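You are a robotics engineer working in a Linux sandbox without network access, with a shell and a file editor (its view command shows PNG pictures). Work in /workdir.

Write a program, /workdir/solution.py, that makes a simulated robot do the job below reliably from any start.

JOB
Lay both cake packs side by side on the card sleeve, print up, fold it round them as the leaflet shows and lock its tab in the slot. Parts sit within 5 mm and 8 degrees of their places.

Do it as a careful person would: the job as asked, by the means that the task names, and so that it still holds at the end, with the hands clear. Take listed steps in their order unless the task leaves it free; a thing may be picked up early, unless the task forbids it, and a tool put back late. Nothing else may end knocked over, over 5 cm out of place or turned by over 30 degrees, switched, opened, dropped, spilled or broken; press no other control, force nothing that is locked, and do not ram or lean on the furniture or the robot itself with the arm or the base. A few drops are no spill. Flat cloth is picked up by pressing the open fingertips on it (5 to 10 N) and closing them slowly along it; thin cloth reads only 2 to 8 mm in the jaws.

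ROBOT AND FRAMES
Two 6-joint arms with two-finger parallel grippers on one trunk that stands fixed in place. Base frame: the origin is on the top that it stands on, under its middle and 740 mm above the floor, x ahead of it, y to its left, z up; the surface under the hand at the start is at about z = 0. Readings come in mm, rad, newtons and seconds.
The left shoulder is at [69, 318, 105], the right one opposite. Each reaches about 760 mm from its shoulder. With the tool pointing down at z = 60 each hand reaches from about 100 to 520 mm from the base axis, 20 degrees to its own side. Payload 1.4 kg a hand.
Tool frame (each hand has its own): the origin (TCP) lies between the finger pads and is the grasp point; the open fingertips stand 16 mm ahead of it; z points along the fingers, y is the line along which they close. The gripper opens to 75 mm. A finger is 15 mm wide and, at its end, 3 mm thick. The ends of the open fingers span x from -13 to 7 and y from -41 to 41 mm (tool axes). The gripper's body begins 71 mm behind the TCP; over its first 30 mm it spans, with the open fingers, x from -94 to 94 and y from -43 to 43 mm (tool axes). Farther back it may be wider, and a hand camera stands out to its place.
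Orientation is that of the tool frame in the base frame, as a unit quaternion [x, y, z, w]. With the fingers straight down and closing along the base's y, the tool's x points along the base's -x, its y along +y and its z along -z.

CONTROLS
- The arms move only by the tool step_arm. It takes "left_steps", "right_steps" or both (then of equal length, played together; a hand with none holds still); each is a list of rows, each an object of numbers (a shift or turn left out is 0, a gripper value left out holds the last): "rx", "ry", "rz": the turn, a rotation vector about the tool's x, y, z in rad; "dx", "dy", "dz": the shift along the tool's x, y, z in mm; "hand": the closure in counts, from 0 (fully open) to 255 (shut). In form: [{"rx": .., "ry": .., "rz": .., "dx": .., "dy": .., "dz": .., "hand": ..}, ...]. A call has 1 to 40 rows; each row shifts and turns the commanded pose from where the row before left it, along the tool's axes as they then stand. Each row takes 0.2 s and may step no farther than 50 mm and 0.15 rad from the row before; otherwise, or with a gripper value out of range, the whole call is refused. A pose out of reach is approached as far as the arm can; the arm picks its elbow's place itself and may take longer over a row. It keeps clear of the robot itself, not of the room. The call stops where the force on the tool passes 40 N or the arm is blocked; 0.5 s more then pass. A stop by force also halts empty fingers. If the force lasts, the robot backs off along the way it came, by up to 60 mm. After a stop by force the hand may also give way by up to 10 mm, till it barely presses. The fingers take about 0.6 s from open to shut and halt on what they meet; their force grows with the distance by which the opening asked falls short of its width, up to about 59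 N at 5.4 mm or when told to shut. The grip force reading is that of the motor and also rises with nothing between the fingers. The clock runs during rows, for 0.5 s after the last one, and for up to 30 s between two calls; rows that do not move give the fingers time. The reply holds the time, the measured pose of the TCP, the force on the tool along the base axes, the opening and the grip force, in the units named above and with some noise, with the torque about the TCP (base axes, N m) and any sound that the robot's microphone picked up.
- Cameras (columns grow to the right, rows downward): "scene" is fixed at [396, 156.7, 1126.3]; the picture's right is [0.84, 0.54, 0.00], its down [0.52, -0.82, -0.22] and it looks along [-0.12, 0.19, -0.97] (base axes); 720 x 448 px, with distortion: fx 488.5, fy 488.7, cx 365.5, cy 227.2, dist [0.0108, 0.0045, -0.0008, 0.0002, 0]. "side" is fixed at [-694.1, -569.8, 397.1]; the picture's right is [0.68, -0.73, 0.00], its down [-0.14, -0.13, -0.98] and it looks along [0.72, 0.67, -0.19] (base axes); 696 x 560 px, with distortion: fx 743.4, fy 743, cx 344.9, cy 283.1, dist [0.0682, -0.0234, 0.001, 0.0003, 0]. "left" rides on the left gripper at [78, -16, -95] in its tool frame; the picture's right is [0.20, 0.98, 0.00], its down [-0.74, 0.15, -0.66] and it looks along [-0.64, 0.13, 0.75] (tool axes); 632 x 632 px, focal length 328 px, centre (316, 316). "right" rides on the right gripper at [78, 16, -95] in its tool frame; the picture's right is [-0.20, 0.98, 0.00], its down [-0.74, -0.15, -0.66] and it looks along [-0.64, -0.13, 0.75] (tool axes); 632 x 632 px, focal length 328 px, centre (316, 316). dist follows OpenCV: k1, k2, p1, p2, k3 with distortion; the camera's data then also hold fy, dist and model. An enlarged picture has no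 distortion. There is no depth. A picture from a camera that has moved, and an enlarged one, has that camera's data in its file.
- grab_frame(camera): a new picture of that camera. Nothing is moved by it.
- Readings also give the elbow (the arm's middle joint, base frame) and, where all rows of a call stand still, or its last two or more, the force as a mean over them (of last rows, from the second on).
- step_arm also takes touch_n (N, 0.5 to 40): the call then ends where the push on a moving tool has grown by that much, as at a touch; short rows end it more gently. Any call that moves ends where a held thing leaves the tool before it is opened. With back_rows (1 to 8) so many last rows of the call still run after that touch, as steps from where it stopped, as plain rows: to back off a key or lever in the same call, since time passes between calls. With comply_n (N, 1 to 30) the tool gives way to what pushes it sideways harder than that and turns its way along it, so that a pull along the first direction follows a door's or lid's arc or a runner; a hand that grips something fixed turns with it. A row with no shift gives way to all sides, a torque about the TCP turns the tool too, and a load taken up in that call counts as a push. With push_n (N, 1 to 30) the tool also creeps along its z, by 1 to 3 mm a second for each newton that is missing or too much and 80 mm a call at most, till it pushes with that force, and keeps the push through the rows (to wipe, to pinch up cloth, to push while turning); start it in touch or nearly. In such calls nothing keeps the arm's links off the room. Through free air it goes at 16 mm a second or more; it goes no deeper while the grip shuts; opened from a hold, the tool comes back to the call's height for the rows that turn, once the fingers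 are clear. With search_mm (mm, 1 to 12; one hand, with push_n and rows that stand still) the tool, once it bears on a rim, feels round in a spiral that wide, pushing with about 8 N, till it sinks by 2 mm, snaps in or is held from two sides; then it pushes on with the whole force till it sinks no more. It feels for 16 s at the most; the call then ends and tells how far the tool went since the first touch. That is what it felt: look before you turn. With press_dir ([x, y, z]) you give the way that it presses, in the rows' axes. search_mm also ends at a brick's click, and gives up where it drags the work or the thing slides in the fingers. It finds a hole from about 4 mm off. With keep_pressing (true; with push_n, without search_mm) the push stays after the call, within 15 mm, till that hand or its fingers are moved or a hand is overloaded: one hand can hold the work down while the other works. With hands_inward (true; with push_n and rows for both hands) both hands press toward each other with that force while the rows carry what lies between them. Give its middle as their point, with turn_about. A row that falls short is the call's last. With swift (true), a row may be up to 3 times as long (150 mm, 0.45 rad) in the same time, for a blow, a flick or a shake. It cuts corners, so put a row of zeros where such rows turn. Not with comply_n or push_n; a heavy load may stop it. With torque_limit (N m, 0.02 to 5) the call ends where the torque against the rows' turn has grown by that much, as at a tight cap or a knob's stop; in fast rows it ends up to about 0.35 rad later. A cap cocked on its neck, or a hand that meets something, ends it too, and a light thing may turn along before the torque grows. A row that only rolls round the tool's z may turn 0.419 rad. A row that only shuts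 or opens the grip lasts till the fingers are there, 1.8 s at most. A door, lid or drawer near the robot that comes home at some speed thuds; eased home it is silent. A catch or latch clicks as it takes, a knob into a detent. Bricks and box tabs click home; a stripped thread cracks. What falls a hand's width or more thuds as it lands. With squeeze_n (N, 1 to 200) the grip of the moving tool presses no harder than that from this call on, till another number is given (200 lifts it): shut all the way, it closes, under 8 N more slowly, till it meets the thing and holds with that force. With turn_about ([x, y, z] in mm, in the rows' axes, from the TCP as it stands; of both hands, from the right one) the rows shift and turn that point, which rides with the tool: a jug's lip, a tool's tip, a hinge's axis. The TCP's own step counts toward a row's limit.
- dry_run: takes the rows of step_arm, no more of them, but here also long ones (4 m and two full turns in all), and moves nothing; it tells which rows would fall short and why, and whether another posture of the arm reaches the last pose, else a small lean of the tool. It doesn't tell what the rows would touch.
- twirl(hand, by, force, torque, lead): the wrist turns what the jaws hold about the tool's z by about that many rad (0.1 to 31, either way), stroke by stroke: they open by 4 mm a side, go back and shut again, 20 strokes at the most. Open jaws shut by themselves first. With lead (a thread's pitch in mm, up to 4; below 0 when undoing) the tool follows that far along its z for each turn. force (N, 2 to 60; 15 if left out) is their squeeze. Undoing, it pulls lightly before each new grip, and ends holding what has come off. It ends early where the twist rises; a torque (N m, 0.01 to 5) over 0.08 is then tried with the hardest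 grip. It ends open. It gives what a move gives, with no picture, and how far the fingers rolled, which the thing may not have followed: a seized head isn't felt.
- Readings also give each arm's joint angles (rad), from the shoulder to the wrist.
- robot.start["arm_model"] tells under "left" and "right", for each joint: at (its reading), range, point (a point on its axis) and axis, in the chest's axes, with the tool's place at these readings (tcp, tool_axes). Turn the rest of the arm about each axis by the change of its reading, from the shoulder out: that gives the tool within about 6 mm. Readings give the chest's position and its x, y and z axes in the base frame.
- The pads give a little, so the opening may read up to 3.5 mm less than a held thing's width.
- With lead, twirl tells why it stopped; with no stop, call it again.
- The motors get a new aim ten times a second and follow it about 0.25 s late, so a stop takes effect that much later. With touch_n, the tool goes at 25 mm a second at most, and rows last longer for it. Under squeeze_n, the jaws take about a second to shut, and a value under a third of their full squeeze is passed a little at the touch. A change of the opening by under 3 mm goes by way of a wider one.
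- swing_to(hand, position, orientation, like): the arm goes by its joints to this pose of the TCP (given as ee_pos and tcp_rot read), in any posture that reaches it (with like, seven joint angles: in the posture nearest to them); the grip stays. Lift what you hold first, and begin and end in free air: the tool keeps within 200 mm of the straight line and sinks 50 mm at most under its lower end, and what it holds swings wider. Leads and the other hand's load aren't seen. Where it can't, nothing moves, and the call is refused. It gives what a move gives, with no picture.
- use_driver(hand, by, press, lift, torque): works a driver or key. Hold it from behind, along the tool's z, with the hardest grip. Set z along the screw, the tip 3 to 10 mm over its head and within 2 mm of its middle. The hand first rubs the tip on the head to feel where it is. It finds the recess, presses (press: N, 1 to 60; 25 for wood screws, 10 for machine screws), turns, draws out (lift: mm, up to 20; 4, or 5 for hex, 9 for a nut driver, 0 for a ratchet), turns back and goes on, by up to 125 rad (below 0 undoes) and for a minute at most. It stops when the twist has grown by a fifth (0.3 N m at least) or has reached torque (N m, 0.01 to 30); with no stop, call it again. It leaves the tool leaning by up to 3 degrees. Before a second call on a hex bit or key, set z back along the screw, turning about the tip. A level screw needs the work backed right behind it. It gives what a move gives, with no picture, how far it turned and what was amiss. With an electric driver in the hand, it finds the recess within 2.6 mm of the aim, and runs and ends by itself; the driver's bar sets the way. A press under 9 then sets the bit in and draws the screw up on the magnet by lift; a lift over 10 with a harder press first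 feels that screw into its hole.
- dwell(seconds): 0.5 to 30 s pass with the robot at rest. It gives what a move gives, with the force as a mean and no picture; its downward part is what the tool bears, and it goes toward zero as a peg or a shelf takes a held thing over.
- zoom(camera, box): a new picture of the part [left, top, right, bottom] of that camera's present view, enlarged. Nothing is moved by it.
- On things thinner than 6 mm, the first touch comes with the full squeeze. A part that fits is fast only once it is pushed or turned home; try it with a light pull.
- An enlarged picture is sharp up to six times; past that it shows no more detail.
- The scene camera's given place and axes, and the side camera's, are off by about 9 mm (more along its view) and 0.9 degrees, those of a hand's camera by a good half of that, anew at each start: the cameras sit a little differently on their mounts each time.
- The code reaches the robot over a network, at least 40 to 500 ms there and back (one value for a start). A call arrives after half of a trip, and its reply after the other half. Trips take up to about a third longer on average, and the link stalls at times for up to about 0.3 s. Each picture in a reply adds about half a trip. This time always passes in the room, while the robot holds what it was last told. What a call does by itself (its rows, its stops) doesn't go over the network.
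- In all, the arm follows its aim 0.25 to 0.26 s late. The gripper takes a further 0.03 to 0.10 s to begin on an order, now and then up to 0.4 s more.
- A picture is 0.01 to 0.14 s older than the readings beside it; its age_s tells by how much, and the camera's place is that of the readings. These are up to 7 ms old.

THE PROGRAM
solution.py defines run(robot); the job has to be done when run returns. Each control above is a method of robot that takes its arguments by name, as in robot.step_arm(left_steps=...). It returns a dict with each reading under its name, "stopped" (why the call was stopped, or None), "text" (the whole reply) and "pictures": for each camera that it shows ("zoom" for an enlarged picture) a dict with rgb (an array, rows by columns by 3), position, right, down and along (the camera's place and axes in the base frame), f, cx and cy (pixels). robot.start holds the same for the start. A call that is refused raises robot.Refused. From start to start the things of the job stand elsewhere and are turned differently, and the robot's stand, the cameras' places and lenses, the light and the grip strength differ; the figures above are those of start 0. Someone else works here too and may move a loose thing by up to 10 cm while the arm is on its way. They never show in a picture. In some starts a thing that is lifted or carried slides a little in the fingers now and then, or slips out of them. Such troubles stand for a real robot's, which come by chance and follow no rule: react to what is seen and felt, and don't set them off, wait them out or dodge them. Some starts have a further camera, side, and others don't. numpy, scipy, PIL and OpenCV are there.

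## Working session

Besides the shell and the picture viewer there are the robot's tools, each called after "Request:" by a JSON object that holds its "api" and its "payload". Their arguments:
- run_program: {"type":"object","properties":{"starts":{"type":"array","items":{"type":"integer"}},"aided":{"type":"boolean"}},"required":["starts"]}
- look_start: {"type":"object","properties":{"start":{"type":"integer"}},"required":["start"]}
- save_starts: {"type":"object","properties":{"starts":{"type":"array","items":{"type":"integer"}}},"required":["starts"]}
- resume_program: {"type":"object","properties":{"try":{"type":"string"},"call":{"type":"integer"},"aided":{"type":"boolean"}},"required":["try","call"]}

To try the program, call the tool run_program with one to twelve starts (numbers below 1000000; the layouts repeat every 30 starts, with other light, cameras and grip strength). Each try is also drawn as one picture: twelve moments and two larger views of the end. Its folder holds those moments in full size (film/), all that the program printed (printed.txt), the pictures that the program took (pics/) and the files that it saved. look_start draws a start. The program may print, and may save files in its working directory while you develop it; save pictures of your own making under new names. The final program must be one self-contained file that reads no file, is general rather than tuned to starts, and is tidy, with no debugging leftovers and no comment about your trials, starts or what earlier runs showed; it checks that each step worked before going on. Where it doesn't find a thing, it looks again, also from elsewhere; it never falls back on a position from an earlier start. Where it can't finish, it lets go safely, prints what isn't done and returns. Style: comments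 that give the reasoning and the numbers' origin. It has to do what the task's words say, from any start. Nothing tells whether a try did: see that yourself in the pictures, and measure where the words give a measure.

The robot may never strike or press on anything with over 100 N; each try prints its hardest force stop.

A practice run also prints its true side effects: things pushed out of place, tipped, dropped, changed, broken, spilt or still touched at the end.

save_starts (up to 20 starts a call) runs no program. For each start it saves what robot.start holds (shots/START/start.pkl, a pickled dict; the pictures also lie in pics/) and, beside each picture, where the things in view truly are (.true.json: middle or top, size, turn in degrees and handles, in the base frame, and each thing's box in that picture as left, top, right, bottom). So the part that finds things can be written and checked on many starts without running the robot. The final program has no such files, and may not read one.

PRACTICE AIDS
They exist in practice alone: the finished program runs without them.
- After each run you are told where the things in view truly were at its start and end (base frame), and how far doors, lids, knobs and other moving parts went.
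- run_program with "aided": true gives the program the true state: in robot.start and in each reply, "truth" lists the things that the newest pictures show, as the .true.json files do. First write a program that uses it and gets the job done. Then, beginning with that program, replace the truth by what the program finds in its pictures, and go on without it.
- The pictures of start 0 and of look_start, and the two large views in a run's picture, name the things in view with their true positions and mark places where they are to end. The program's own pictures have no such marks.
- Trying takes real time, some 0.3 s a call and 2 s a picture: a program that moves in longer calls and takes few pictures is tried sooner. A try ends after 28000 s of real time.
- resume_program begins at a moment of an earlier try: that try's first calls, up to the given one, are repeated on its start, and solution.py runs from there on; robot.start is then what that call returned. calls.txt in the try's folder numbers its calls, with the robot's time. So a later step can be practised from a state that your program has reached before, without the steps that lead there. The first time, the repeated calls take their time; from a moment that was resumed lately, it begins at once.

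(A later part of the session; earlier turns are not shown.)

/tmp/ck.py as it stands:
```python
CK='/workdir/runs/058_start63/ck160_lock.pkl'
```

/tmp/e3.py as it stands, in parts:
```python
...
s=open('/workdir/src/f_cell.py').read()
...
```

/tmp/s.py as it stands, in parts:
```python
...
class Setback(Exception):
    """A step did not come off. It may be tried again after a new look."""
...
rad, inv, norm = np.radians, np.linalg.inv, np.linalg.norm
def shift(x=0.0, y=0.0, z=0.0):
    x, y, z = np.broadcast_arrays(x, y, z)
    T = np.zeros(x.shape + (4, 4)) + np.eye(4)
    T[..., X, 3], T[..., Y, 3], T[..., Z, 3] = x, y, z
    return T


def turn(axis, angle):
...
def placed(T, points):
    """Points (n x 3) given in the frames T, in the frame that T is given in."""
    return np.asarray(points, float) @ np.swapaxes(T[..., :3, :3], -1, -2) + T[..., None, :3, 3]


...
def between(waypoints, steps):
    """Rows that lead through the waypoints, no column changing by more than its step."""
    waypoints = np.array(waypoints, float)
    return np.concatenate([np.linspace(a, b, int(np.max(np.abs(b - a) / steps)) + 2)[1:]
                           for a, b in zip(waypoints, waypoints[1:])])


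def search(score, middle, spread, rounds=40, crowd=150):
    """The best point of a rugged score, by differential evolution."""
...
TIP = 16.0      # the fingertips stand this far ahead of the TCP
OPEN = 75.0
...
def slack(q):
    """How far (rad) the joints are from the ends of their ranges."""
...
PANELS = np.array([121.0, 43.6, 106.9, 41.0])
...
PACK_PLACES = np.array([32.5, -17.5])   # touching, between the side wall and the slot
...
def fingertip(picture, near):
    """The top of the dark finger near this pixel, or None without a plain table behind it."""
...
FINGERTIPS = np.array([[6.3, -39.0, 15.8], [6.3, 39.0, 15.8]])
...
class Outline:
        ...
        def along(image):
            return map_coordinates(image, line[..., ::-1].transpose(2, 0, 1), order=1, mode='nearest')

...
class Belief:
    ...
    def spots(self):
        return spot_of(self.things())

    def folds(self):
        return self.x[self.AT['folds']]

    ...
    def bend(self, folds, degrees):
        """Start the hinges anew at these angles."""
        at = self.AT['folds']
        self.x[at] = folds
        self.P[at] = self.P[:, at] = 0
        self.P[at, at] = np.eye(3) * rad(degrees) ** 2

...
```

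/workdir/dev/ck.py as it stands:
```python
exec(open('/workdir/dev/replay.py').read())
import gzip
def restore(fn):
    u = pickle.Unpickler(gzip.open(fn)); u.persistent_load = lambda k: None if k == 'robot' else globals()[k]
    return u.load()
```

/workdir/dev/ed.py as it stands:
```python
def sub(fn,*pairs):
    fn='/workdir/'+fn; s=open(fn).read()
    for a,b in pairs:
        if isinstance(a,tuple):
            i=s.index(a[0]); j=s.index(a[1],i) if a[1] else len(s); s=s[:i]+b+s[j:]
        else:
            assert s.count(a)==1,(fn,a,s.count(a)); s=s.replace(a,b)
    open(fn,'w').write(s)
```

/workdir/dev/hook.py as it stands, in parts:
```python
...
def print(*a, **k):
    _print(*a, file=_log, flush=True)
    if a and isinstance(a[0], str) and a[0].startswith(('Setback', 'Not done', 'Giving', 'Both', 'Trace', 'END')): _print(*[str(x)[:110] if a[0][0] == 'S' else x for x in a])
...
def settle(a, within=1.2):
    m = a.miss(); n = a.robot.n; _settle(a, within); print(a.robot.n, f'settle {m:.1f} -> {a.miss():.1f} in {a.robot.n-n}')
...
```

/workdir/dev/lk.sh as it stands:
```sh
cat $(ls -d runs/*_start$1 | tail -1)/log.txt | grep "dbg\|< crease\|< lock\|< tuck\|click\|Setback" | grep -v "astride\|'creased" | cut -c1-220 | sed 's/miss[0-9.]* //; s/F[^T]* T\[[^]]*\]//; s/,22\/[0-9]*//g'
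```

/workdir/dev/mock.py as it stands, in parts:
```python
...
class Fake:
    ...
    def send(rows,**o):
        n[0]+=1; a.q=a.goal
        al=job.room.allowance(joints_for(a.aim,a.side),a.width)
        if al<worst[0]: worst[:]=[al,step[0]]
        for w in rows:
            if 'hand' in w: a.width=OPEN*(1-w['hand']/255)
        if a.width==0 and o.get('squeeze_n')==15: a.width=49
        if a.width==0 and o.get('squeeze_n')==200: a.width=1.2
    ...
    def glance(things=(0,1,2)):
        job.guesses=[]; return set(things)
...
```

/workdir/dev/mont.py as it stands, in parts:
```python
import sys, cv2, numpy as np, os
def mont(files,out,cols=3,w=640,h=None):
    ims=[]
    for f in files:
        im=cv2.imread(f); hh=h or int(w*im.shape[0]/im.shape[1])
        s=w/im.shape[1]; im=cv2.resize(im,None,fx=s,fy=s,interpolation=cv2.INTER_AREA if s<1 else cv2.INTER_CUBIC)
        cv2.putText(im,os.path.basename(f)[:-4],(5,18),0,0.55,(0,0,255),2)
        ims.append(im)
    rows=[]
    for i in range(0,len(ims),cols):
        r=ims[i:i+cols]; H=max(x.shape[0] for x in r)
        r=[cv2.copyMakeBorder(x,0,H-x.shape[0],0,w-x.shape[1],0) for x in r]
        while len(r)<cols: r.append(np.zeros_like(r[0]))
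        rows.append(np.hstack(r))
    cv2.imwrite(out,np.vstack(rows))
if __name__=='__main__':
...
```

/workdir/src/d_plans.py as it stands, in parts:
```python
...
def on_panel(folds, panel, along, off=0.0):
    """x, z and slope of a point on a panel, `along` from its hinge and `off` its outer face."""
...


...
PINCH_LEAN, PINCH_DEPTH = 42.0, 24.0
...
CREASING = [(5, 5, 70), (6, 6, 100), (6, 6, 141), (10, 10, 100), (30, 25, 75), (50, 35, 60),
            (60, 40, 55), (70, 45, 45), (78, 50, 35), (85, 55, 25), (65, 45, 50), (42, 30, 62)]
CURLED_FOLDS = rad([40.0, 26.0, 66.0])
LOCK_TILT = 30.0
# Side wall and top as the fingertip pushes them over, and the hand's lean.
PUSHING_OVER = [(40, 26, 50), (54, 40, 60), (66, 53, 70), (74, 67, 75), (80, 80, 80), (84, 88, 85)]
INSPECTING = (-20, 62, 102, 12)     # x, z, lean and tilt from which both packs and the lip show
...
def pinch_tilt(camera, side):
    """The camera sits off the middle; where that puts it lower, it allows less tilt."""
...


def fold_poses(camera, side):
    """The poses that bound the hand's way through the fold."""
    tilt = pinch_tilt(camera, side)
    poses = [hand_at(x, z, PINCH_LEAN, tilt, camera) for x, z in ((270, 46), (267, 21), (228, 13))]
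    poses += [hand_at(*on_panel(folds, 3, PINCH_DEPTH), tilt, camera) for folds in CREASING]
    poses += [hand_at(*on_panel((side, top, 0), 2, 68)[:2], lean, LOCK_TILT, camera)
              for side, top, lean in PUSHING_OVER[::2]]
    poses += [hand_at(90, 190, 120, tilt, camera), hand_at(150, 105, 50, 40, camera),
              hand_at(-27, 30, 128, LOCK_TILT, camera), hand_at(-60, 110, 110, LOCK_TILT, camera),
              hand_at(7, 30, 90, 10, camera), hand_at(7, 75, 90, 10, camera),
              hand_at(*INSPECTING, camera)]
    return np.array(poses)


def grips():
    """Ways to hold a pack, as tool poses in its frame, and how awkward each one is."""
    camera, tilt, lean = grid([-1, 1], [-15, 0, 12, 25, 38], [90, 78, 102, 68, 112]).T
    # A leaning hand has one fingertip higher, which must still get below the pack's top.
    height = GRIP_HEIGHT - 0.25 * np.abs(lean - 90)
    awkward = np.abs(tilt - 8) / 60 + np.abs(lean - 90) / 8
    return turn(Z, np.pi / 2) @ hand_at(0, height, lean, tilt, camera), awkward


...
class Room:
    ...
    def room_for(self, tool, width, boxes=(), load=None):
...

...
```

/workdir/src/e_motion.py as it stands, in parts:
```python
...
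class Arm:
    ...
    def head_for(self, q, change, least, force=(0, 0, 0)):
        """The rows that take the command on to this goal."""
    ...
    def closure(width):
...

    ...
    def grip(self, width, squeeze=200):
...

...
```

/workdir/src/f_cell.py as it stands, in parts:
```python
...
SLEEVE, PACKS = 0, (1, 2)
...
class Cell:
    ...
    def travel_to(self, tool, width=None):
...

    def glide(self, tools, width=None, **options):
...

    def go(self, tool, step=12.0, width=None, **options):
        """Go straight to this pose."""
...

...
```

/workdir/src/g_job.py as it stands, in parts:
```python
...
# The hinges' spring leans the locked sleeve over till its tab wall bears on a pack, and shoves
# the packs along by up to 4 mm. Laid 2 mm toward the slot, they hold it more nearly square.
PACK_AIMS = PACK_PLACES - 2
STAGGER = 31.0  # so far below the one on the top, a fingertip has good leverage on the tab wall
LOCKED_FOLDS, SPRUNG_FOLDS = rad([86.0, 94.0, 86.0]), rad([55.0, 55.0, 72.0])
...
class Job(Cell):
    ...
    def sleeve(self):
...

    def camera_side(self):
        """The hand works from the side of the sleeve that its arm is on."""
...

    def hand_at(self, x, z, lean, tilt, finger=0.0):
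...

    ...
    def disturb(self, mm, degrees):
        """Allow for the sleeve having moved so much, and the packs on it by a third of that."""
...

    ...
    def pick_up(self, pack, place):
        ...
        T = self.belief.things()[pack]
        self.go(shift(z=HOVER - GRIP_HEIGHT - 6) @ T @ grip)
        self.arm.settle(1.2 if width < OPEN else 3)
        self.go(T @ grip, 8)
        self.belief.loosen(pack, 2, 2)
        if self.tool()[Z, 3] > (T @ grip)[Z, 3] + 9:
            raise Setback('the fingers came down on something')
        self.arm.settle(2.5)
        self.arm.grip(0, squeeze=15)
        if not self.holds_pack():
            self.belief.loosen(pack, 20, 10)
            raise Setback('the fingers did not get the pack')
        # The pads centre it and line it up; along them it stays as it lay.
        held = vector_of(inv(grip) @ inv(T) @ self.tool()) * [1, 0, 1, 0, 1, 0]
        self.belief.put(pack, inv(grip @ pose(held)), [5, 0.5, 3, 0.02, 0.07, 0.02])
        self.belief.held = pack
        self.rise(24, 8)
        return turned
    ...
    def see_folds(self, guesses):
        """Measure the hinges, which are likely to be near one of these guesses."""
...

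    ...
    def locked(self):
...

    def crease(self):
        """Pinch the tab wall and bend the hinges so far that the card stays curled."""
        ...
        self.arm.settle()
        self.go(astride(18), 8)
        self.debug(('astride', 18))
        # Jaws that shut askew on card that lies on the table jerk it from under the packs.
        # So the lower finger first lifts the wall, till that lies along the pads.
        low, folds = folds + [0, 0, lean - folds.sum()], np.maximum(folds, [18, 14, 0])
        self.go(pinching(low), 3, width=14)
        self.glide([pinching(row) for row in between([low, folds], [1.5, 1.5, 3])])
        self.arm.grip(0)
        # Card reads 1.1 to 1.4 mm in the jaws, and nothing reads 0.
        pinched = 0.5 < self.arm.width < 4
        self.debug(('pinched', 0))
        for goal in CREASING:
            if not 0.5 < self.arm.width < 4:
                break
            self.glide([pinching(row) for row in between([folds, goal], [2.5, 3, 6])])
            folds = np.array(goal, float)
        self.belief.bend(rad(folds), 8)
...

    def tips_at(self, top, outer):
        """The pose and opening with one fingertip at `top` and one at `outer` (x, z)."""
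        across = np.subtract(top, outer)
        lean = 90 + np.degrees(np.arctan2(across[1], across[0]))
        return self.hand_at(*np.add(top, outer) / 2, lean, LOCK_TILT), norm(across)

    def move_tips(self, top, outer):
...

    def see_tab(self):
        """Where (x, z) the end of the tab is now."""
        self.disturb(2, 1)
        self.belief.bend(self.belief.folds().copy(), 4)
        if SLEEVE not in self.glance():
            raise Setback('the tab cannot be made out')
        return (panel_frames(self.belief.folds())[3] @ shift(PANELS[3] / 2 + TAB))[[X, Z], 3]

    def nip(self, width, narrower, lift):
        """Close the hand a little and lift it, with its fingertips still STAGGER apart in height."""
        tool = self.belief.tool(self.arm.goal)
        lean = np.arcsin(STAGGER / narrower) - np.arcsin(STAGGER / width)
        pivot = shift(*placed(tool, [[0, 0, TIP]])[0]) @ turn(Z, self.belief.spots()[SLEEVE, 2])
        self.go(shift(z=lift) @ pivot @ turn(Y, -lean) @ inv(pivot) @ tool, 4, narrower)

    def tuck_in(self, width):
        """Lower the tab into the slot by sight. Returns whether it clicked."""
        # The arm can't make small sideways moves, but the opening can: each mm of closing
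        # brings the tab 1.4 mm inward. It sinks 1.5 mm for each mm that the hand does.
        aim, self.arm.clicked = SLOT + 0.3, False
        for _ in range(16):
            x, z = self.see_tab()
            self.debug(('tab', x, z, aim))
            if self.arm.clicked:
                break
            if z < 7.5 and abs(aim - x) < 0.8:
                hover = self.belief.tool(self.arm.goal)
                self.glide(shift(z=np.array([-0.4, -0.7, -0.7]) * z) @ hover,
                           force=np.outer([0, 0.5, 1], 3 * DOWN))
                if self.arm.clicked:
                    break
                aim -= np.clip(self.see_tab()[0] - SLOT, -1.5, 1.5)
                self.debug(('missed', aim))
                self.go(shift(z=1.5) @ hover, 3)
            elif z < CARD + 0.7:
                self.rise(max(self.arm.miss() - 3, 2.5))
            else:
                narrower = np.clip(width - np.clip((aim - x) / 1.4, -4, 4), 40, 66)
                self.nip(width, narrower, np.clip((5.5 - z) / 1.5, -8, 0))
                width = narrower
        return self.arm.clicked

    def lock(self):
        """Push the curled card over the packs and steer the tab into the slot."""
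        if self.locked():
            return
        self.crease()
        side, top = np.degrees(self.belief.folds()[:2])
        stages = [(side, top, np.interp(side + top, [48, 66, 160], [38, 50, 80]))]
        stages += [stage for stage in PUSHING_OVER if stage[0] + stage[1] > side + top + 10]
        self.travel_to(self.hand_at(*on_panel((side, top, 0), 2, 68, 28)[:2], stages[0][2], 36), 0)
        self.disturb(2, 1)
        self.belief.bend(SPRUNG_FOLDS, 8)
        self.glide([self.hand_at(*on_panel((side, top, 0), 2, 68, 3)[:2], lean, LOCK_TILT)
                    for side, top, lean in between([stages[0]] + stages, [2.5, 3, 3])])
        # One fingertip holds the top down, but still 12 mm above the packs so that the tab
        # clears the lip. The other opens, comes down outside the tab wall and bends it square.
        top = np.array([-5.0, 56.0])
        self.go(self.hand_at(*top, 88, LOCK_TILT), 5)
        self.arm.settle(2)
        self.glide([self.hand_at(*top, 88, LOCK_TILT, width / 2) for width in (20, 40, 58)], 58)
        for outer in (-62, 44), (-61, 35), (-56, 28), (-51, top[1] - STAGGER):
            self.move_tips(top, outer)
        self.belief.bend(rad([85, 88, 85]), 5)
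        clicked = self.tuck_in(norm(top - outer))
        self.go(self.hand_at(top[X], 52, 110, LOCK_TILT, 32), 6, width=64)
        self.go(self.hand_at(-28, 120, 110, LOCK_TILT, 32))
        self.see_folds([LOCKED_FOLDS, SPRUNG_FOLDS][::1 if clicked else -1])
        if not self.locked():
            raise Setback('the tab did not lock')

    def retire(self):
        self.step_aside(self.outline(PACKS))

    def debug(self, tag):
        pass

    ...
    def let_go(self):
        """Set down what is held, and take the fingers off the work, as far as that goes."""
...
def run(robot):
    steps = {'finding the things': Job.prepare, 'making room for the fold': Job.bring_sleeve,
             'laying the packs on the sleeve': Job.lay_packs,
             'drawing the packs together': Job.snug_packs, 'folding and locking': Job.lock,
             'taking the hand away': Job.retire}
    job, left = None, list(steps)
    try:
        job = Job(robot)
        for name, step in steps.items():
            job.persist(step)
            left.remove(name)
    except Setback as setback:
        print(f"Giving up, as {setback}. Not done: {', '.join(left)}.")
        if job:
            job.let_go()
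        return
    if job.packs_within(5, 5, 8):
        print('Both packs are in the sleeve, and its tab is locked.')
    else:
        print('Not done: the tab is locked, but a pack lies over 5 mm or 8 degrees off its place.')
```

```bash
cd /workdir; python3 dev/mont.py dev/m.png 3 520 runs/062_start75/ov182.jpg runs/062_start75/ov191.jpg runs/062_start75/ov193.jpg; for d in runs/062_start* runs/048_*; do python3 - $d <<'EOF'
import sys,re,numpy as np
L=open(sys.argv[1]+'/log.txt').read().split('\n')
def T(l):
    m=re.search(r'T\[\s*(-?\d+)\s+(-?\d+)\s+(-?\d+)\]( tilt\d+)? f\[([^\]]*)\](.*)',l)
    return np.array(m.groups()[:3],float), m.group(5), sorted(float(x) for x in re.findall(r'P\((-?[\d.]+),',m.group(6)))
a=None
for l in L:
    if '< crease' in l: a=l
    if 'dbg tab' in l and a:
        (s,f,p),(s2,f2,p2)=T(a),T(l); c,n=np.cos(np.radians(s[2])),np.sin(np.radians(s[2])); d=s2-s
        print(sys.argv[1][-11:], 'moved %.0f %.0f %.0f'%(d[0]*c+d[1]*n,-d[0]*n+d[1]*c,d[2]), f,'->',f2,p,p2, re.search(r'tab (.*?) B',l).group(1), 'n',sum('dbg tab' in x for x in L)); a=None
EOF
done
```

```text
062_start72 moved 0 -0 0 35, 30, 65 -> 94, 79, 96 [-23.2, 26.4] [-23.2, 26.4] [-49.9  12.9 -46.2] true [-50.1  13.3] n 4
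062_start74 moved 0 -0 0 38, 28, 65 -> 89, 85, 90 [-21.2, 34.2] [-21.2, 29.2] [-49.4  11.6 -46.2] true [-49.9  11.8] n 2
062_start75 moved -22 -0 3 39, 26, 66 -> 106, 74, 66 [-27.7, 27.3] [-30.3, 21.6] [-49.6   0.5 -46.2] true [-76.2   2.7] n 16
062_start76 moved 0 -0 0 36, 26, 66 -> 92, 82, 91 [-21.9, 30.4] [-22.8, 27.2] [-51.5  12.4 -46.2] true [-51.5  11.9] n 19
062_start76 moved 0 -0 0 58, 56, 71 -> 82, 89, 86 [-16.1, 34.8] [-16.1, 33.9] [-49.4  18.  -46.2] true [-49.2  17.1] n 19
062_start77 moved 0 -0 0 36, 27, 66 -> 92, 80, 92 [-23.0, 33.6] [-23.0, 27.2] [-51.1  17.2 -46.2] true [-51.3  16.2] n 4
062_start78 moved -1 -0 0 45, 16, 68 -> 96, 77, 96 [-24.0, 29.7] [-23.3, 26.9] [-50.9  15.2 -46.2] true [-50.9  14.5] n 20
062_start78 moved 0 -0 0 59, 55, 72 -> 85, 86, 85 [-19.1, 30.4] [-19.1, 30.4] [-52.2  18.3 -46.2] true [-51.8  17.5] n 20
062_start79 moved 0 0 0 41, 27, 64 -> 96, 75, 88 [-20.0, 35.0] [-20.0, 30.0] [-58.   20.3 -46.2] true [-58.   18.2] n 5
062_start80 moved -0 -1 0 34, 30, 65 -> 86, 86, 88 [-18.8, 31.3] [-18.8, 30.9] [-50.2  15.7 -46.2] true [-50.   15.3] n 3
062_start81 moved 0 -0 0 43, 18, 68 -> 90, 82, 89 [-19.9, 33.7] [-19.9, 29.6] [-51.9  15.6 -46.2] true [-51.8  15. ] n 5
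062_start82 moved 0 -0 0 39, 26, 66 -> 88, 84, 89 [-19.2, 30.9] [-20.1, 30.0] [-51.1  16.2 -46.2] true [-50.6  16. ] n 5
062_start83 moved 0 -0 0 33, 31, 65 -> 94, 78, 96 [-23.3, 30.0] [-23.3, 25.6] [-50.7  14.3 -46.2] true [-50.3  14.1] n 8
048_start60 moved 2 0 0 46, 20, 64 -> 90, 86, 90 [-19.6, 33.2] [-21.5, 29.7] [-49.6   9.7 -46.5] true [-49.2   9.3] n 3
048_start61 moved -1 1 0 41, 22, 67 -> 84, 86, 86 [-15.2, 34.5] [-16.6, 33.1] [-51.3  20.8 -46.5] true [-50.6  20.6] n 3
048_start62 moved -0 -1 0 44, 20, 65 -> 81, 92, 81 [-15.7, 34.4] [-16.5, 32.7] [-51.4  14.7 -46.5] true [-50.6  14.1] n 3
048_start63 moved 0 -0 0 35, 28, 65 -> 80, 91, 81 [-14.9, 34.8] [-15.8, 34.4] [-51.7  17.8 -46.5] true [-51.   17.4] n 4
048_start64 moved -1 0 0 38, 27, 63 -> 83, 89, 82 [-17.4, 34.1] [-17.4, 32.7] [-53.2  16.6 -46.5] true [-52.5  16.1] n 3
048_start65 moved -0 0 0 38, 26, 66 -> 80, 93, 83 [-17.0, 34.7] [-15.8, 34.7] [-49.3  15.  -46.5] true [-48.6  14.8] n 4
048_start66 moved 0 -0 0 42, 19, 64 -> 82, 91, 84 [-15.7, 34.0] [-17.0, 34.0] [-50.1  13.5 -46.5] true [-49.5  13.6] n 2
048_start67 moved -1 -0 0 46, 17, 66 -> 85, 86, 87 [-18.4, 31.8] [-19.8, 31.0] [-51.1  19.7 -46.5] true [-50.5  19.5] n 8
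048_start68 moved -1 -1 0 48, 12, 67 -> 91, 81, 93 [-22.0, 28.3] [-20.6, 29.7] [-50.7  16.6 -46.5] true [-50.1  16.2] n 4
048_start69 moved -1 0 0 42, 20, 65 -> 85, 89, 89 [-18.8, 32.6] [-17.9, 34.4] [-48.   12.6 -46.5] true [-47.7  12.2] n 3
048_start70 moved 0 -0 0 44, 20, 65 -> 82, 91, 85 [-15.5, 34.3] [-16.9, 32.9] [-49.7  14.2 -46.5] true [-49.1  13.5] n 2
048_start71 moved -1 1 0 46, 16, 65 -> 86, 85, 89 [-19.1, 31.1] [-19.8, 30.4] [-50.3  17.3 -46.5] true [-49.6  17.1] n 9
```

View /workdir/dev/m.png

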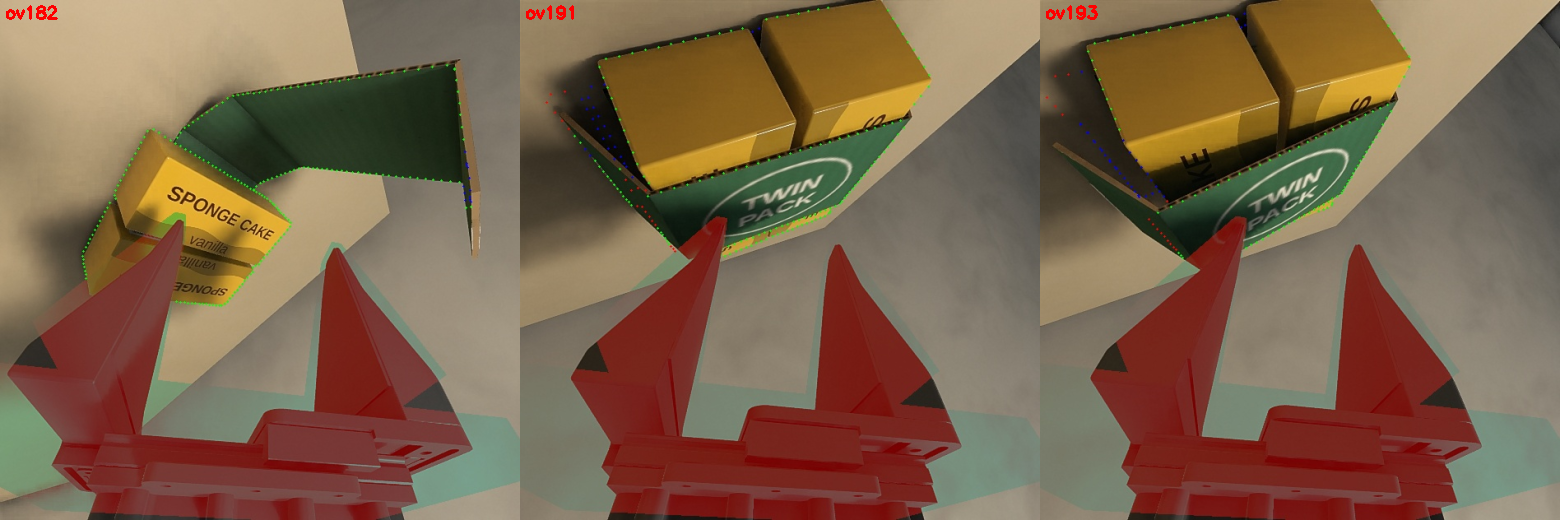

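```bash
cd /workdir; for s in 76 78; do bash dev/lk.sh $s | grep -v stroke | cut -c1-170 | head -24; done; cat src/e_motion.py
```

```text
183 dbg ('pinched', 0) B[208.1  -0.1  89.8] A[209.   -0.1  89.1] w1.2  f[17, 13, 20] P(30.4,1.3) P(-21.9,0.3)
200 < crease B[29.  53.  82.9] A[ 65.2  -0.7 120.3] w74.8  f[36, 26, 66] P(30.4,1.8) P(-21.9,-0.1)
210 dbg tab [-51.5  12.4 -46.2] true [-51.5  11.9] B[-52.8   0.5  25.8] A[-6.3  0.5 56.2] w55.6  f[92, 82, 91] P(27.2,2.1) P(-22.8,0.3)
212 dbg tab [-49.    4.5 -46.2] true [-48.8   4.1] B[-52.3   0.2  21.4] A[-11.2   0.2  51.4] w50.8  f[92, 86, 91] P(28.1,1.7) P(-21.9,-0.1)
214 dbg tab [-49.    3.1 -46.2] true [-48.4   2.8] B[-51.8   0.2  21.6] A[-14.3   0.3  50.9] w47.6  f[92, 87, 90] P(28.1,1.7) P(-21.9,-0.1)
216 dbg tab [-48.6   5.5 -46.2] true [-48.2   5.1] B[-52.1   0.6  21.8] A[-15.7   0.6  52.4] w47.6  f[92, 86, 92] P(28.1,1.7) P(-21.9,-0.1)
218 dbg tab [-48.5   5.5 -46.2] true [-47.8   5.1] B[-51.8   1.   22.2] A[-18.4   1.1  52. ] w44.8  f[91, 87, 91] P(29.0,1.3) P(-21.0,-0.5)
220 dbg tab [-55.8   8.1 -46.2] true [-55.1   7.6] B[-56.6   0.9  22.3] A[-24.4   0.9  53.4] w44.8  f[89, 88, 81] P(34.8,2.0) P(-16.1,0.6)
222 dbg tab [-52.1   5.4 -46.2] true [-51.1   5. ] B[-53.5   0.5  20.8] A[-27.1   0.7  52. ] w40.8  f[88, 90, 83] P(34.8,2.0) P(-16.1,0.6)
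224 dbg tab [-52.1   5.4 -46.2] true [-50.9   4.8] B[-53.4   0.6  19.9] A[-27.3   0.8  51.3] w40.8  f[87, 91, 83] P(34.8,2.0) P(-16.1,0.6)
226 dbg tab [-52.    5.8 -46.2] true [-51.   5.] B[-53.9   1.1  20.2] A[-27.7   1.3  51.5] w40.8  f[87, 91, 83] P(34.8,2.0) P(-16.1,0.6)
228 dbg tab [-52.2   5.7 -46.2] true [-51.3   4.8] B[-54.3   1.2  20.1] A[-28.1   1.4  51.4] w40.8  f[87, 91, 83] P(34.8,2.0) P(-16.1,0.6)
230 dbg tab [-52.3   5.9 -46.2] true [-51.3   4.8] B[-54.3   1.4  20.2] A[-28.1   1.5  51.5] w40.8  f[87, 91, 83] P(34.8,2.0) P(-16.1,0.6)
232 dbg tab [-52.1   5.  -46.2] true [-51.1   4.1] B[-53.9   1.4  19.7] A[-27.8   1.5  51.1] w40.8  f[87, 91, 83] P(34.8,2.0) P(-16.1,0.6)
234 dbg tab [-52.1   5.  -46.2] true [-51.1   4.1] B[-53.9   1.4  19.8] A[-27.8   1.5  51.2] w40.8  f[87, 91, 83] P(34.8,2.0) P(-16.1,0.6)
236 dbg tab [-52.1   5.  -46.2] true [-51.2   4.1] B[-54.1   1.4  19.8] A[-28.    1.5  51.2] w40.8  f[87, 91, 82] P(34.8,2.0) P(-16.1,0.6)
238 dbg tab [-52.1   5.  -46.2] true [-51.2   4.1] B[-54.    1.4  19.9] A[-27.9   1.6  51.2] w40.8  f[87, 91, 82] P(34.8,2.0) P(-16.1,0.6)
240 dbg tab [-52.2   5.1 -46.2] true [-51.3   4.1] B[-54.    1.4  19.9] A[-27.9   1.6  51.3] w40.8  f[87, 91, 82] P(34.8,2.0) P(-16.1,0.6)
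241 < tuck_in B[-54.    1.4  19.9] A[-27.9   1.6  51.3] w40.8  f[87, 91, 82] P(34.8,2.0) P(-16.1,0.6)
Setback: the tab did not lock
249 < crease B[-55.1  39.1 137.4] A[  1.7   6.5 173.5] w74.8  f[58, 56, 71] P(34.8,2.0) P(-16.1,0.6)
258 dbg tab [-49.4  18.  -46.2] true [-49.2  17.1] B[-50.7   1.3  28.6] A[-4.   1.1 59.4] w56.0  f[82, 89, 86] P(33.9,2.4) P(-16.1,0.6)
260 dbg tab [-49.    5.9 -46.2] true [-49.1   5.2] B[-51.3   0.8  20.1] A[-5.6  1.  52.5] w56.0  f[84, 93, 83] P(33.9,2.4) P(-16.1,0.6)
    261 heard: click
156 dbg ('pinched', 0) B[207.    0.4  90.6] A[208.    0.4  89.8] w1.3  f[17, 12, 21] P(-24.0,0.0) P(29.7,0.0)
173 < crease B[29.8 48.1 77.9] A[ 64.3  -6.1 116.7] w75.0  f[45, 16, 68] P(-24.0,0.0) P(29.7,0.0)
183 dbg tab [-50.9  15.2 -46.2] true [-50.9  14.5] B[-54.1  -0.7  27.3] A[-7.6 -0.4 57.4] w55.4  f[96, 77, 96] P(-23.3,0.7) P(26.9,0.0)
185 dbg tab [-56.4   4.7 -46.2] true [-55.8   4.1] B[-58.1  -0.5  20.9] A[-16.2  -0.7  51. ] w51.6  f[95, 83, 84] P(-19.1,0.7) P(30.4,0.7)
187 dbg tab [-54.5   5.3 -46.2] true [-54.1   4.4] B[-56.8   0.1  20.4] A[-19.1  -0.3  51.1] w48.6  f[93, 85, 85] P(-19.1,0.7) P(30.4,0.7)
189 dbg tab [-52.3   4.3 -46.2] true [-51.5   3.8] B[-53.8  -0.7  20.3] A[-22.1  -0.5  50.4] w43.7  f[87, 91, 82] P(-19.1,0.7) P(30.4,0.7)
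191 dbg tab [-48.3   2.9 -46.2] true [-47.2   2.7] B[-51.1  -1.3  19.5] A[-25.3  -1.1  49.7] w39.7  f[88, 91, 88] P(-19.1,0.7) P(30.4,0.7)
193 dbg tab [-47.4   3.  -46.2] true [-46.7   2.7] B[-50.4  -0.7  19.3] A[-24.9  -0.6  49.6] w39.7  f[88, 91, 89] P(-19.1,0.7) P(30.4,0.7)
195 dbg tab [-47.8   3.2 -46.2] true [-46.8   2.9] B[-50.4  -1.2  19.3] A[-24.8  -0.9  49.7] w39.7  f[88, 91, 89] P(-19.1,0.7) P(30.4,0.7)
197 dbg tab [-47.8   3.2 -46.2] true [-46.9   2.9] B[-50.5  -1.1  19.3] A[-25.   -0.9  49.7] w39.7  f[88, 91, 89] P(-19.1,0.7) P(30.4,0.7)
199 dbg tab [-47.9   3.2 -46.2] true [-46.9   2.9] B[-50.6  -1.   19.3] A[-25.   -0.8  49.7] w39.7  f[88, 91, 88] P(-19.1,0.7) P(30.4,0.7)
201 dbg tab [-47.9   3.3 -46.2] true [-47.    2.9] B[-50.7  -1.3  19.3] A[-25.1  -1.1  49.7] w39.7  f[88, 91, 88] P(-19.1,0.7) P(30.4,0.7)
203 dbg tab [-48.    3.3 -46.2] true [-47.1   2.9] B[-50.6  -1.1  19.5] A[-25.   -0.9  49.8] w39.7  f[88, 91, 88] P(-19.1,0.7) P(30.4,0.7)
205 dbg tab [-47.9   3.3 -46.2] true [-47.1   3.1] B[-50.6  -1.2  19.5] A[-25.   -1.1  49.8] w39.7  f[88, 91, 88] P(-19.1,0.7) P(30.4,0.7)
207 dbg tab [-48.    3.3 -46.2] true [-47.2   3.1] B[-50.6  -1.   19.5] A[-25.1  -0.8  49.8] w39.7  f[88, 91, 88] P(-19.1,0.7) P(30.4,0.7)
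209 dbg tab [-48.4   3.4 -46.2] true [-47.2   3.1] B[-50.8  -1.1  19.5] A[-25.2  -1.   49.8] w39.7  f[88, 91, 88] P(-19.1,0.7) P(30.4,0.7)
211 dbg tab [-48.3   3.3 -46.2] true [-47.3   3.1] B[-50.9  -1.1  19.5] A[-25.3  -0.9  49.8] w39.7  f[88, 91, 88] P(-19.1,0.7) P(30.4,0.7)
213 dbg tab [-48.    3.2 -46.2] true [-47.3   3.1] B[-50.9  -0.7  19.5] A[-25.4  -0.5  49.8] w39.7  f[88, 91, 88] P(-19.1,0.7) P(30.4,0.7)
214 < tuck_in B[-50.9  -0.7  19.5] A[-25.4  -0.5  49.8] w39.7  f[88, 91, 88] P(-19.1,0.7) P(30.4,0.7)
Setback: the tab did not lock
222 < crease B[-41.8  59.8 155.4] A[ 29.9  52.1 174.4] w74.6  f[59, 55, 72] P(-19.1,0.7) P(30.4,0.7)
231 dbg tab [-52.2  18.3 -46.2] true [-51.8  17.5] B[-53.2  -0.4  28.8] A[-6.7 -0.6 59. ] w55.4  f[85, 86, 85] P(-19.1,0.7) P(30.4,0.7)
233 dbg tab [-47.9   4.8 -46.2] true [-47.4   4.2] B[-50.4  -0.8  21. ] A[-9.3 -0.8 51.4] w51.1  f[88, 91, 88] P(-19.1,0.7) P(30.4,0.7)
235 dbg tab [-48.1   4.5 -46.2] true [-47.7   3.8] B[-50.6  -0.5  20.6] A[-10.7  -0.4  51.2] w50.2  f[88, 91, 88] P(-19.1,0.7) P(30.4,0.7)


# ---------------------------------------------------------------------------- moving the arm

def pose_read(reply, name):
    T = shift(*reply[name + '_ee_pos'])
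    T[:3, :3] = Rotation.from_quat(reply[name + '_tcp_rot']).as_matrix()
    return T


ARM_NAMES = {1: 'left', -1: 'right'}


class Arm:
    """Drives one arm so that its joints come to read what is asked for.

    Friction leaves each joint short of its command, and weight pulls it down. Both are
    learnt from the moves through free air and added to the commands.
    """

    def __init__(self, robot, side, weight_torques):
        self.robot, self.side, self.name = robot, side, ARM_NAMES[side]
        self.weight_torques = weight_torques
        self.clicked = False
        self.take(robot.start)
        self.aim = links(self.q, side)[-1]          # the commanded pose that rows start from
        self.goal, self.heading, self.trim = self.q, np.zeros(6), np.zeros(6)
        # The sums of a ridge regression for each joint, on heading, weight and a constant.
        self.squares, self.products = np.array([np.diag([0.2, 1.0, 0.5])] * 6), np.zeros((6, 3))

    def take(self, reply):
        self.q = joints_for(pose_read(reply, self.name), self.side)
        self.width, self.angles = reply[self.name + '_grip_width'], reply[self.name + '_joint angles']
        self.clicked |= 'click' in reply['text']

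    def causes(self):
        return np.stack([self.heading, self.weight_torques(self.goal), np.ones(6)], -1)

    def lead(self):
        """How far the command has to be ahead of the goal."""
        return (np.linalg.solve(self.squares, self.products[..., None])[..., 0] * self.causes()).sum(-1)

    def learn(self):
        causes, lag = self.causes(), joints_for(self.aim, self.side) - self.q
        if np.abs(lag).max() < 0.1:
            self.squares = self.squares + causes[:, :, None] * causes[:, None]
            self.products = self.products + causes * lag[:, None]

    def head_for(self, q, change, least, force=(0, 0, 0)):
        """The rows that take the command on to this goal."""
        self.heading = np.where(np.abs(change) > least, np.sign(change), self.heading)
        self.goal, rows = q, []
        command = links(q + self.lead() + self.trim + bearing(q, self.side, force), self.side)[-1]
        for T in straight(self.aim, command, 45, 0.14):
            step = vector_of(inv(self.aim) @ T).tolist()
            rows.append(dict(zip(('dx', 'dy', 'dz', 'rx', 'ry', 'rz'), step)))
            self.aim = T
        return rows

    def restate(self):
        """Give the command anew, in full: a row that is cut short leaves it somewhere else."""
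        with suppress(self.robot.Refused):
            self.take(self.robot.swing_to(
                hand=self.name, position=self.aim[:3, 3].tolist(), like=self.angles,
                orientation=Rotation.from_matrix(self.aim[:3, :3]).as_quat().tolist()))

    def send(self, rows, **options):
        for first in range(0, len(rows), 40):
            reply = self.robot.step_arm(**{self.name + '_steps': rows[first:first + 40]}, **options)
            self.take(reply)
            short = [line for line in reply['text'].splitlines() if 'out of reach' in line]
            if reply['stopped'] or short:
                self.goal, self.trim = self.q, np.zeros(6)
                self.aim = links(self.q + self.lead(), self.side)[-1]
                self.restate()
                raise Setback(reply['stopped'] or short[0])

    @staticmethod
    def closure(width):
        return int(np.clip(round(255 * (1 - width / OPEN)), 0, 255))

    def follow(self, path, width=None, force=(0, 0, 0), **options):
        """Go through these postures, one to a row, with this opening and pushing so hard."""
        if not (slack(path) > -0.05).all():
            raise Setback('the hand cannot reach that far')
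        rows = [row for q, push in zip(path, np.broadcast_to(force, (len(path), 3)))
                for row in self.head_for(q, q - self.goal, 4e-4, push)]
        if width is not None:
            rows[0]['hand'] = self.closure(width)
        self.send(rows, **options)

    def grip(self, width, squeeze=200):
        self.send([{'hand': self.closure(width)}, {}], squeeze_n=squeeze)

    def miss(self):
        """How far (mm) the fingertips are from their goal."""
        tips = placed(links(np.array([self.q, self.goal]), self.side)[-1], FINGERTIPS)
        return norm(tips[0] - tips[1], axis=-1).max()

    def settle(self, within=1.2):
        """Trim the command till the hand is there. Only for a hand that touches nothing."""
        for _ in range(3):
            if self.miss() < within:
                break
            if self.miss() > 25:
                raise Setback('the hand is held back')
            error = self.goal - self.q
            self.trim = self.trim + 0.9 * error
            self.send(self.head_for(self.goal, error, 3e-3))
```

```bash
cd /workdir; cp -r src bak/src_2130; cat > solution.py <<'EOF'
def run(robot):
    t = robot.step_arm(left_steps=[{}])['time_s']
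    for sq in (200, 15, 7, 4, 2, 1):
        out = []
        for hand in (0, 68, 82, 85, 200, 255):
            r = robot.step_arm(left_steps=[{'hand': hand}], squeeze_n=sq)
            out.append('%d: %.2fs w%.1f f%.1f' % (hand, r['time_s'] - t, r['left_grip_width'], r['left_grip_force'])); t = r['time_s']
        print(sq, out)
        robot.step_arm(left_steps=[{'hand': 0}], squeeze_n=sq)
        t = robot.step_arm(left_steps=[{}])['time_s']
        r = robot.step_arm(left_steps=[{'hand': 200, 'dz': -0.5}], squeeze_n=sq)
        print('   moving row', r['time_s'] - t, r['left_grip_width']); t = r['time_s']
EOF
```

```text
(no output)
```

Request:
{"api": "run_program", "payload": {"starts": [0], "aided": true}}

```text
start 0: the program ran to its end; ended at 95 s after 55 calls; force stops 0; side effects: none; picture: runs/063_start0/film.png
truly, at the start (base frame, mm): card sleeve middle [189.0, 221.0, 1.0], turned 62.0 degrees; cake pack middle [286.0, 492.0, 20.0], turned 146.0 degrees; cake pack middle [434.0, 553.0, 20.0], turned -165.0 degrees; card sleeve tab wall middle [297.0, 425.0, 8.0], turned to 20.0 degrees (shut 90.0, open 0.0); card sleeve top panel middle [263.0, 360.0, 1.0], turned to -0.0 degrees (shut 90.0, open 0.0); twin pack leaflet middle [430.0, 24.0, 133.0], turned -122.0 degrees; card sleeve side wall middle [228.0, 294.0, 1.0], turned to -0.0 degrees (shut 90.0, open 0.0)
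truly, at the end (base frame, mm): card sleeve middle [189.0, 221.0, 1.0], turned 62.0 degrees; cake pack middle [286.0, 492.0, 20.0], turned 146.0 degrees; cake pack middle [434.0, 553.0, 20.0], turned -165.0 degrees; card sleeve tab wall middle [297.0, 425.0, 8.0], turned to 20.0 degrees (shut 90.0, open 0.0); card sleeve top panel middle [263.0, 360.0, 1.0], turned to -0.0 degrees (shut 90.0, open 0.0); twin pack leaflet middle [430.0, 24.0, 133.0], turned -122.0 degrees; card sleeve side wall middle [228.0, 294.0, 1.0], turned to -0.0 degrees (shut 90.0, open 0.0)
truly, parts that move: card sleeve tab wall turns from 90 (shut) to 0 (open) degrees: 20 at the start, 20 to 20 on the way, 20 at the end; card sleeve top panel turns from 90 (shut) to 0 (open) degrees: -0 at the start, -0 to -0 on the way, -0 at the end; card sleeve side wall turns from 90 (shut) to 0 (open) degrees: -0 at the start, -0 to -0 on the way, -0 at the end
200 ['0: 0.80s w75.0 f0.0', '68: 1.10s w55.0 f0.0', '82: 1.20s w51.0 f0.0', '85: 1.40s w50.0 f0.0', '200: 1.10s w16.0 f0.0', '255: 1.00s w0.0 f45.1']
   moving row 1.3000000000000007 16.2
15 ['0: 1.30s w75.0 f0.1', '68: 2.40s w55.6 f0.0', '82: 0.90s w52.5 f0.0', '85: 0.80s w49.8 f0.0', '200: 2.90s w17.2 f0.1', '255: 1.70s w0.0 f15.1']
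   moving row 4.399999999999999 17.6
7 ['0: 1.10s w74.5 f0.0', '68: 1.80s w55.6 f0.0', '82: 1.60s w51.4 f0.0', '85: 1.40s w51.2 f0.1', '200: 2.80s w16.0 f0.1', '255: 1.50s w0.0 f0.0']
   moving row 4.699999999999996 15.1
4 ['0: 1.20s w75.0 f0.1', '68: 2.30s w57.8 f1.3', '82: 0.90s w51.9 f0.1', '85: 0.80s w48.9 f0.1', '200: 2.90s w14.9 f0.0', '255: 1.70s w0.0 f11.7']
   moving row 4.600000000000001 14.9
2 ['0: 1.10s w75.0 f0.0', '68: 2.00s w52.9 f0.0', '82: 1.50s w53.8 f0.1', '85: 0.90s w50.0 f0.2', '200: 2.90s w16.0 f0.0', '255: 1.40s w0.2 f0.1']
   moving row 4.400000000000006 16.6
1 ['0: 1.10s w75.0 f0.1', '68: 2.10s w54.0 f0.1', '82: 1.30s w48.9 f0.0', '85: 1.30s w49.8 f0.0', '200: 2.90s w15.8 f0.0', '255: 1.70s w0.0 f0.1']
   moving row 4.5 14.9
```

```bash
cd /workdir; python3 - <<'EOF'
import sys; sys.path.insert(0,'dev')
from ed import sub
sub('src/e_motion.py',
(("        \"\"\"Go through these postures, one to a row, with this opening", "        self.send(rows, **options)\n\n    def grip"),
'''        """Go through these postures, one to a row, with these openings and pushing so hard."""
        if not (slack(path) > -0.05).all():
            raise Setback('the hand cannot reach that far')
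        rows = []
        for q, opening, push in zip(path, np.broadcast_to(width, len(path)),
                                    np.broadcast_to(force, (len(path), 3))):
            hand = {} if opening is None else {'hand': self.closure(opening)}
            rows += [{**row, **hand} for row in self.head_for(q, q - self.goal, 4e-4, push)]
'''))
sub('src/d_plans.py',
("(66, 53, 70), (74, 67, 75), (80, 80, 80), (84, 88, 85)]", "(66, 53, 68), (74, 67, 73), (80, 80, 76), (84, 88, 76)]"),
(("def fold_poses", "def grips"), '''def lock_poses(camera, tilt):
    """The poses that bound the hand's way as it pushes the top over and tucks the tab in."""
    poses = [hand_at(*on_panel((side, top, 0), 2, 68)[:2], lean, tilt, camera)
             for side, top, lean in PUSHING_OVER[::2]]
    return np.array(poses + [hand_at(-27, 30, 128, tilt, camera), hand_at(-60, 110, 110, tilt, camera)])


def fold_poses(camera, side):
    """The poses that bound the hand's way through the whole fold."""
    tilt = pinch_tilt(camera, side)
    poses = [hand_at(x, z, PINCH_LEAN, tilt, camera) for x, z in ((270, 46), (267, 21), (228, 13))]
    poses += [hand_at(*on_panel(folds, 3, PINCH_DEPTH), tilt, camera) for folds in CREASING]
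    poses += [hand_at(90, 190, 120, tilt, camera), hand_at(150, 105, 50, 40, camera),
              hand_at(7, 30, 90, 10, camera), hand_at(7, 75, 90, 10, camera),
              hand_at(*INSPECTING, camera)]
    return np.r_[poses, lock_poses(camera, LOCK_TILTS[0])]


'''),
("LOCK_TILT = 30.0\n", "LOCK_TILTS = 30.0, 38.0, 22.0, 45.0     # the first shows the tab best; the others reach elsewhere\n"))
sub('src/g_job.py',
("Laid 2 mm toward the slot, they hold it more nearly square.\nPACK_AIMS = PACK_PLACES - 2", "Laid 1 mm toward the slot, they hold it more nearly square.\nPACK_AIMS = PACK_PLACES - 1"),
("        self.arm.grip(0)\n        # Card", "        self.arm.grip(0, squeeze=15)\n        # Card"),
(("    def tips_at(", "    def see_tab"), '''    def move_tips(self, top, outer, tilt):
        """Bring one fingertip to `top` and the other to `outer` (x, z)."""
        across = np.subtract(top, outer)
        lean = 90 + np.degrees(np.arctan2(across[1], across[0]))
        # The jaws make a change of under 3 mm by way of a wider opening.
        width = norm(across) if abs(norm(across) - self.arm.width) > 3 else None
        self.go(self.hand_at(*np.add(top, outer) / 2, lean, tilt), 5, width)

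'''),
(("    def nip(", "    def tuck_in"), '''    def nip(self, width, narrower, inward, lift):
        """Close and shift the hand a little, with its fingertips still STAGGER apart in height."""
        tool = self.belief.tool(self.arm.goal)
        lean = np.arcsin(STAGGER / narrower) - np.arcsin(STAGGER / width)
        pivot = shift(*placed(tool, [[0, 0, TIP]])[0]) @ turn(Z, self.belief.spots()[SLEEVE, 2])
        self.go(pivot @ shift(inward, 0, lift) @ turn(Y, -lean) @ inv(pivot) @ tool, 4, narrower)

'''),
("""                narrower = np.clip(width - np.clip((aim - x) / 1.4, -4, 4), 40, 66)
                self.nip(width, narrower, np.clip((5.5 - z) / 1.5, -8, 0))
""", """                # The hand as a whole takes back a side wall that leans in, and what the jaws can't.
                leaning = PANELS[1] * (self.belief.folds()[0] - rad(88))
                inward = min(leaning, aim - x, 5) if min(leaning, aim - x) > 2 else 0
                narrower = np.clip(width - np.clip((aim - x - inward) / 1.4, -4, 4), 42, 66)
                if width == narrower == 42:
                    inward = min(aim - x, 3)
                self.nip(width, narrower, inward, np.clip((5.5 - z) / 1.5, -8, 0))
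"""),
(("    def lock(self):", "    def retire"), '''    def push_over(self, tilt):
        """Lay the top over the packs with one fingertip. Returns where (x, z) that should be."""
        side, top = np.degrees(self.belief.folds()[:2])
        stages = [(side, top, np.interp(side + top, [48, 66, 160], [38, 50, 76]))]
        stages += [stage for stage in PUSHING_OVER if stage[0] + stage[1] > side + top + 10]
        self.travel_to(self.hand_at(*on_panel((side, top, 0), 2, 68, 28)[:2], stages[0][2], tilt + 6), 0)
        self.disturb(2, 1)
        self.belief.bend(SPRUNG_FOLDS, 8)
        self.glide([self.hand_at(*on_panel((side, top, 0), 2, 68, 3)[:2], lean, tilt)
                    for side, top, lean in between([stages[0]] + stages, [2.5, 3, 3])])
        self.arm.settle(2)
        self.debug(('square', 0))
        # A sliding fingertip would drag the top along. So the hand shifts as it opens, and the
        # jaws, which follow their orders sooner than the arm, get them a row later.
        x, z, _ = on_panel((*PUSHING_OVER[-1][:2], 0), 2, 68, 3)
        widths = np.r_[0:72:6, 66]
        holding = [self.hand_at(x, z, PUSHING_OVER[-1][2], tilt, width / 2) for width in widths[1:]]
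        self.glide(holding, widths[:-1])
        self.disturb(4, 2)
        self.belief.bend(rad([88, 84, 66]), 7)
        if SLEEVE not in self.glance():
            self.belief.bend(SPRUNG_FOLDS, 8)
            raise Setback('the top cannot be made out')
        x = placed(inv(self.sleeve()) @ self.tool(), FINGERTIPS * [1, self.arm.width / OPEN, 1])[:, X].max()
        self.debug(('square', 1, x))
        # It stays 12 mm above the packs, so that the tab clears the lip, and sets the side wall up.
        return np.array([np.clip(x + PANELS[1] * (self.belief.folds()[0] - rad(86)), -12, 4), 56])

    def lock(self):
        """Push the curled card over the packs and steer the tab into the slot."""
        if self.locked():
            return
        self.crease()
        tilt = max(LOCK_TILTS, key=lambda tilt: min(
            self.room.room_for(self.sleeve() @ lock_poses(self.camera_side(), tilt), 40).min(), 5))
        top = self.push_over(tilt)
        # The other fingertip comes down beyond the tab wall's hinge and bends that square.
        for outer in (-68, 66), (-68, 48), (-66, 36), (-58, 28), (-51, top[1] - STAGGER):
            self.move_tips(top, outer, tilt)
        self.belief.bend(rad([86, 87, 87]), 5)
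        clicked = self.tuck_in(norm(top - outer))
        self.guesses = [LOCKED_FOLDS, SPRUNG_FOLDS][::1 if clicked else -1]
        self.go(self.hand_at(-5, 52, 110, tilt, 32), 6, width=64)
        self.go(self.hand_at(-28, 120, 110, tilt, 32))
        self.see_folds(self.guesses)
        if not self.locked():
            raise Setback('the tab did not lock')

'''),
("""        if job:
            job.let_go()
""", """        if job:
            job.let_go()
            with suppress(Setback, robot.Refused):
                job.retire()
"""))
EOF
grep -n "LOCK_TILT\b" src/*.py dev/mock.py; grep -n "^FINGERTIPS\|^PANELS\|^PACK_PLACES\|^SLOT\|^TAB" src/*.py; cat dev/res.py; dev/build.sh dev/hook.py; ls runs/062_start7[568]/ck*lock*
```

```text
src/b_things.py:7:PANELS = np.array([121.0, 43.6, 106.9, 41.0])
src/b_things.py:11:SLOT, TAB = -46.5, 3.0                  # the 4 mm slot's middle, and the tab's length
src/b_things.py:13:PACK_PLACES = np.array([32.5, -17.5])   # touching, between the side wall and the slot
src/c_belief.py:23:FINGERTIPS = np.array([[6.3, -39.0, 15.8], [6.3, 39.0, 15.8]])
src/d_plans.py:95:TABLE_BOX = shift(z=-500), np.array([2000, 2000, 500 + CARD])
def rest(job):
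    for s in (Job.lock, Job.retire): job.persist(s)
RESUME = (CK, rest)
2259 solution.py
runs/062_start75/ck155_lock.pkl
runs/062_start75/ck227_lock.pkl
runs/062_start75/ck237_lock.pkl
runs/062_start75/ck247_lock.pkl
runs/062_start75/ck257_lock.pkl
runs/062_start75/ck267_lock.pkl
runs/062_start75/ck277_lock.pkl
runs/062_start75/ck287_lock.pkl
runs/062_start75/ck300_lock.pkl
runs/062_start76/ck172_lock.pkl
runs/062_start76/ck249_lock.pkl
runs/062_start78/ck145_lock.pkl
runs/062_start78/ck222_lock.pkl
```

```bash
cd /workdir; python3 - <<'EOF'
import sys; sys.path.insert(0,'dev')
from ed import sub
sub('src/g_job.py',
("        self.guesses = [LOCKED_FOLDS, SPRUNG_FOLDS][::1 if clicked else -1]\n",""),
("        self.see_folds(self.guesses)\n","        self.see_folds([LOCKED_FOLDS, SPRUNG_FOLDS][::1 if clicked else -1])\n"))
EOF
echo "CK='/workdir/runs/062_start75/ck155_lock.pkl'" > /tmp/ck.py; dev/build.sh dev/hook.py /tmp/ck.py dev/res.py
```

```text
2262 solution.py
```

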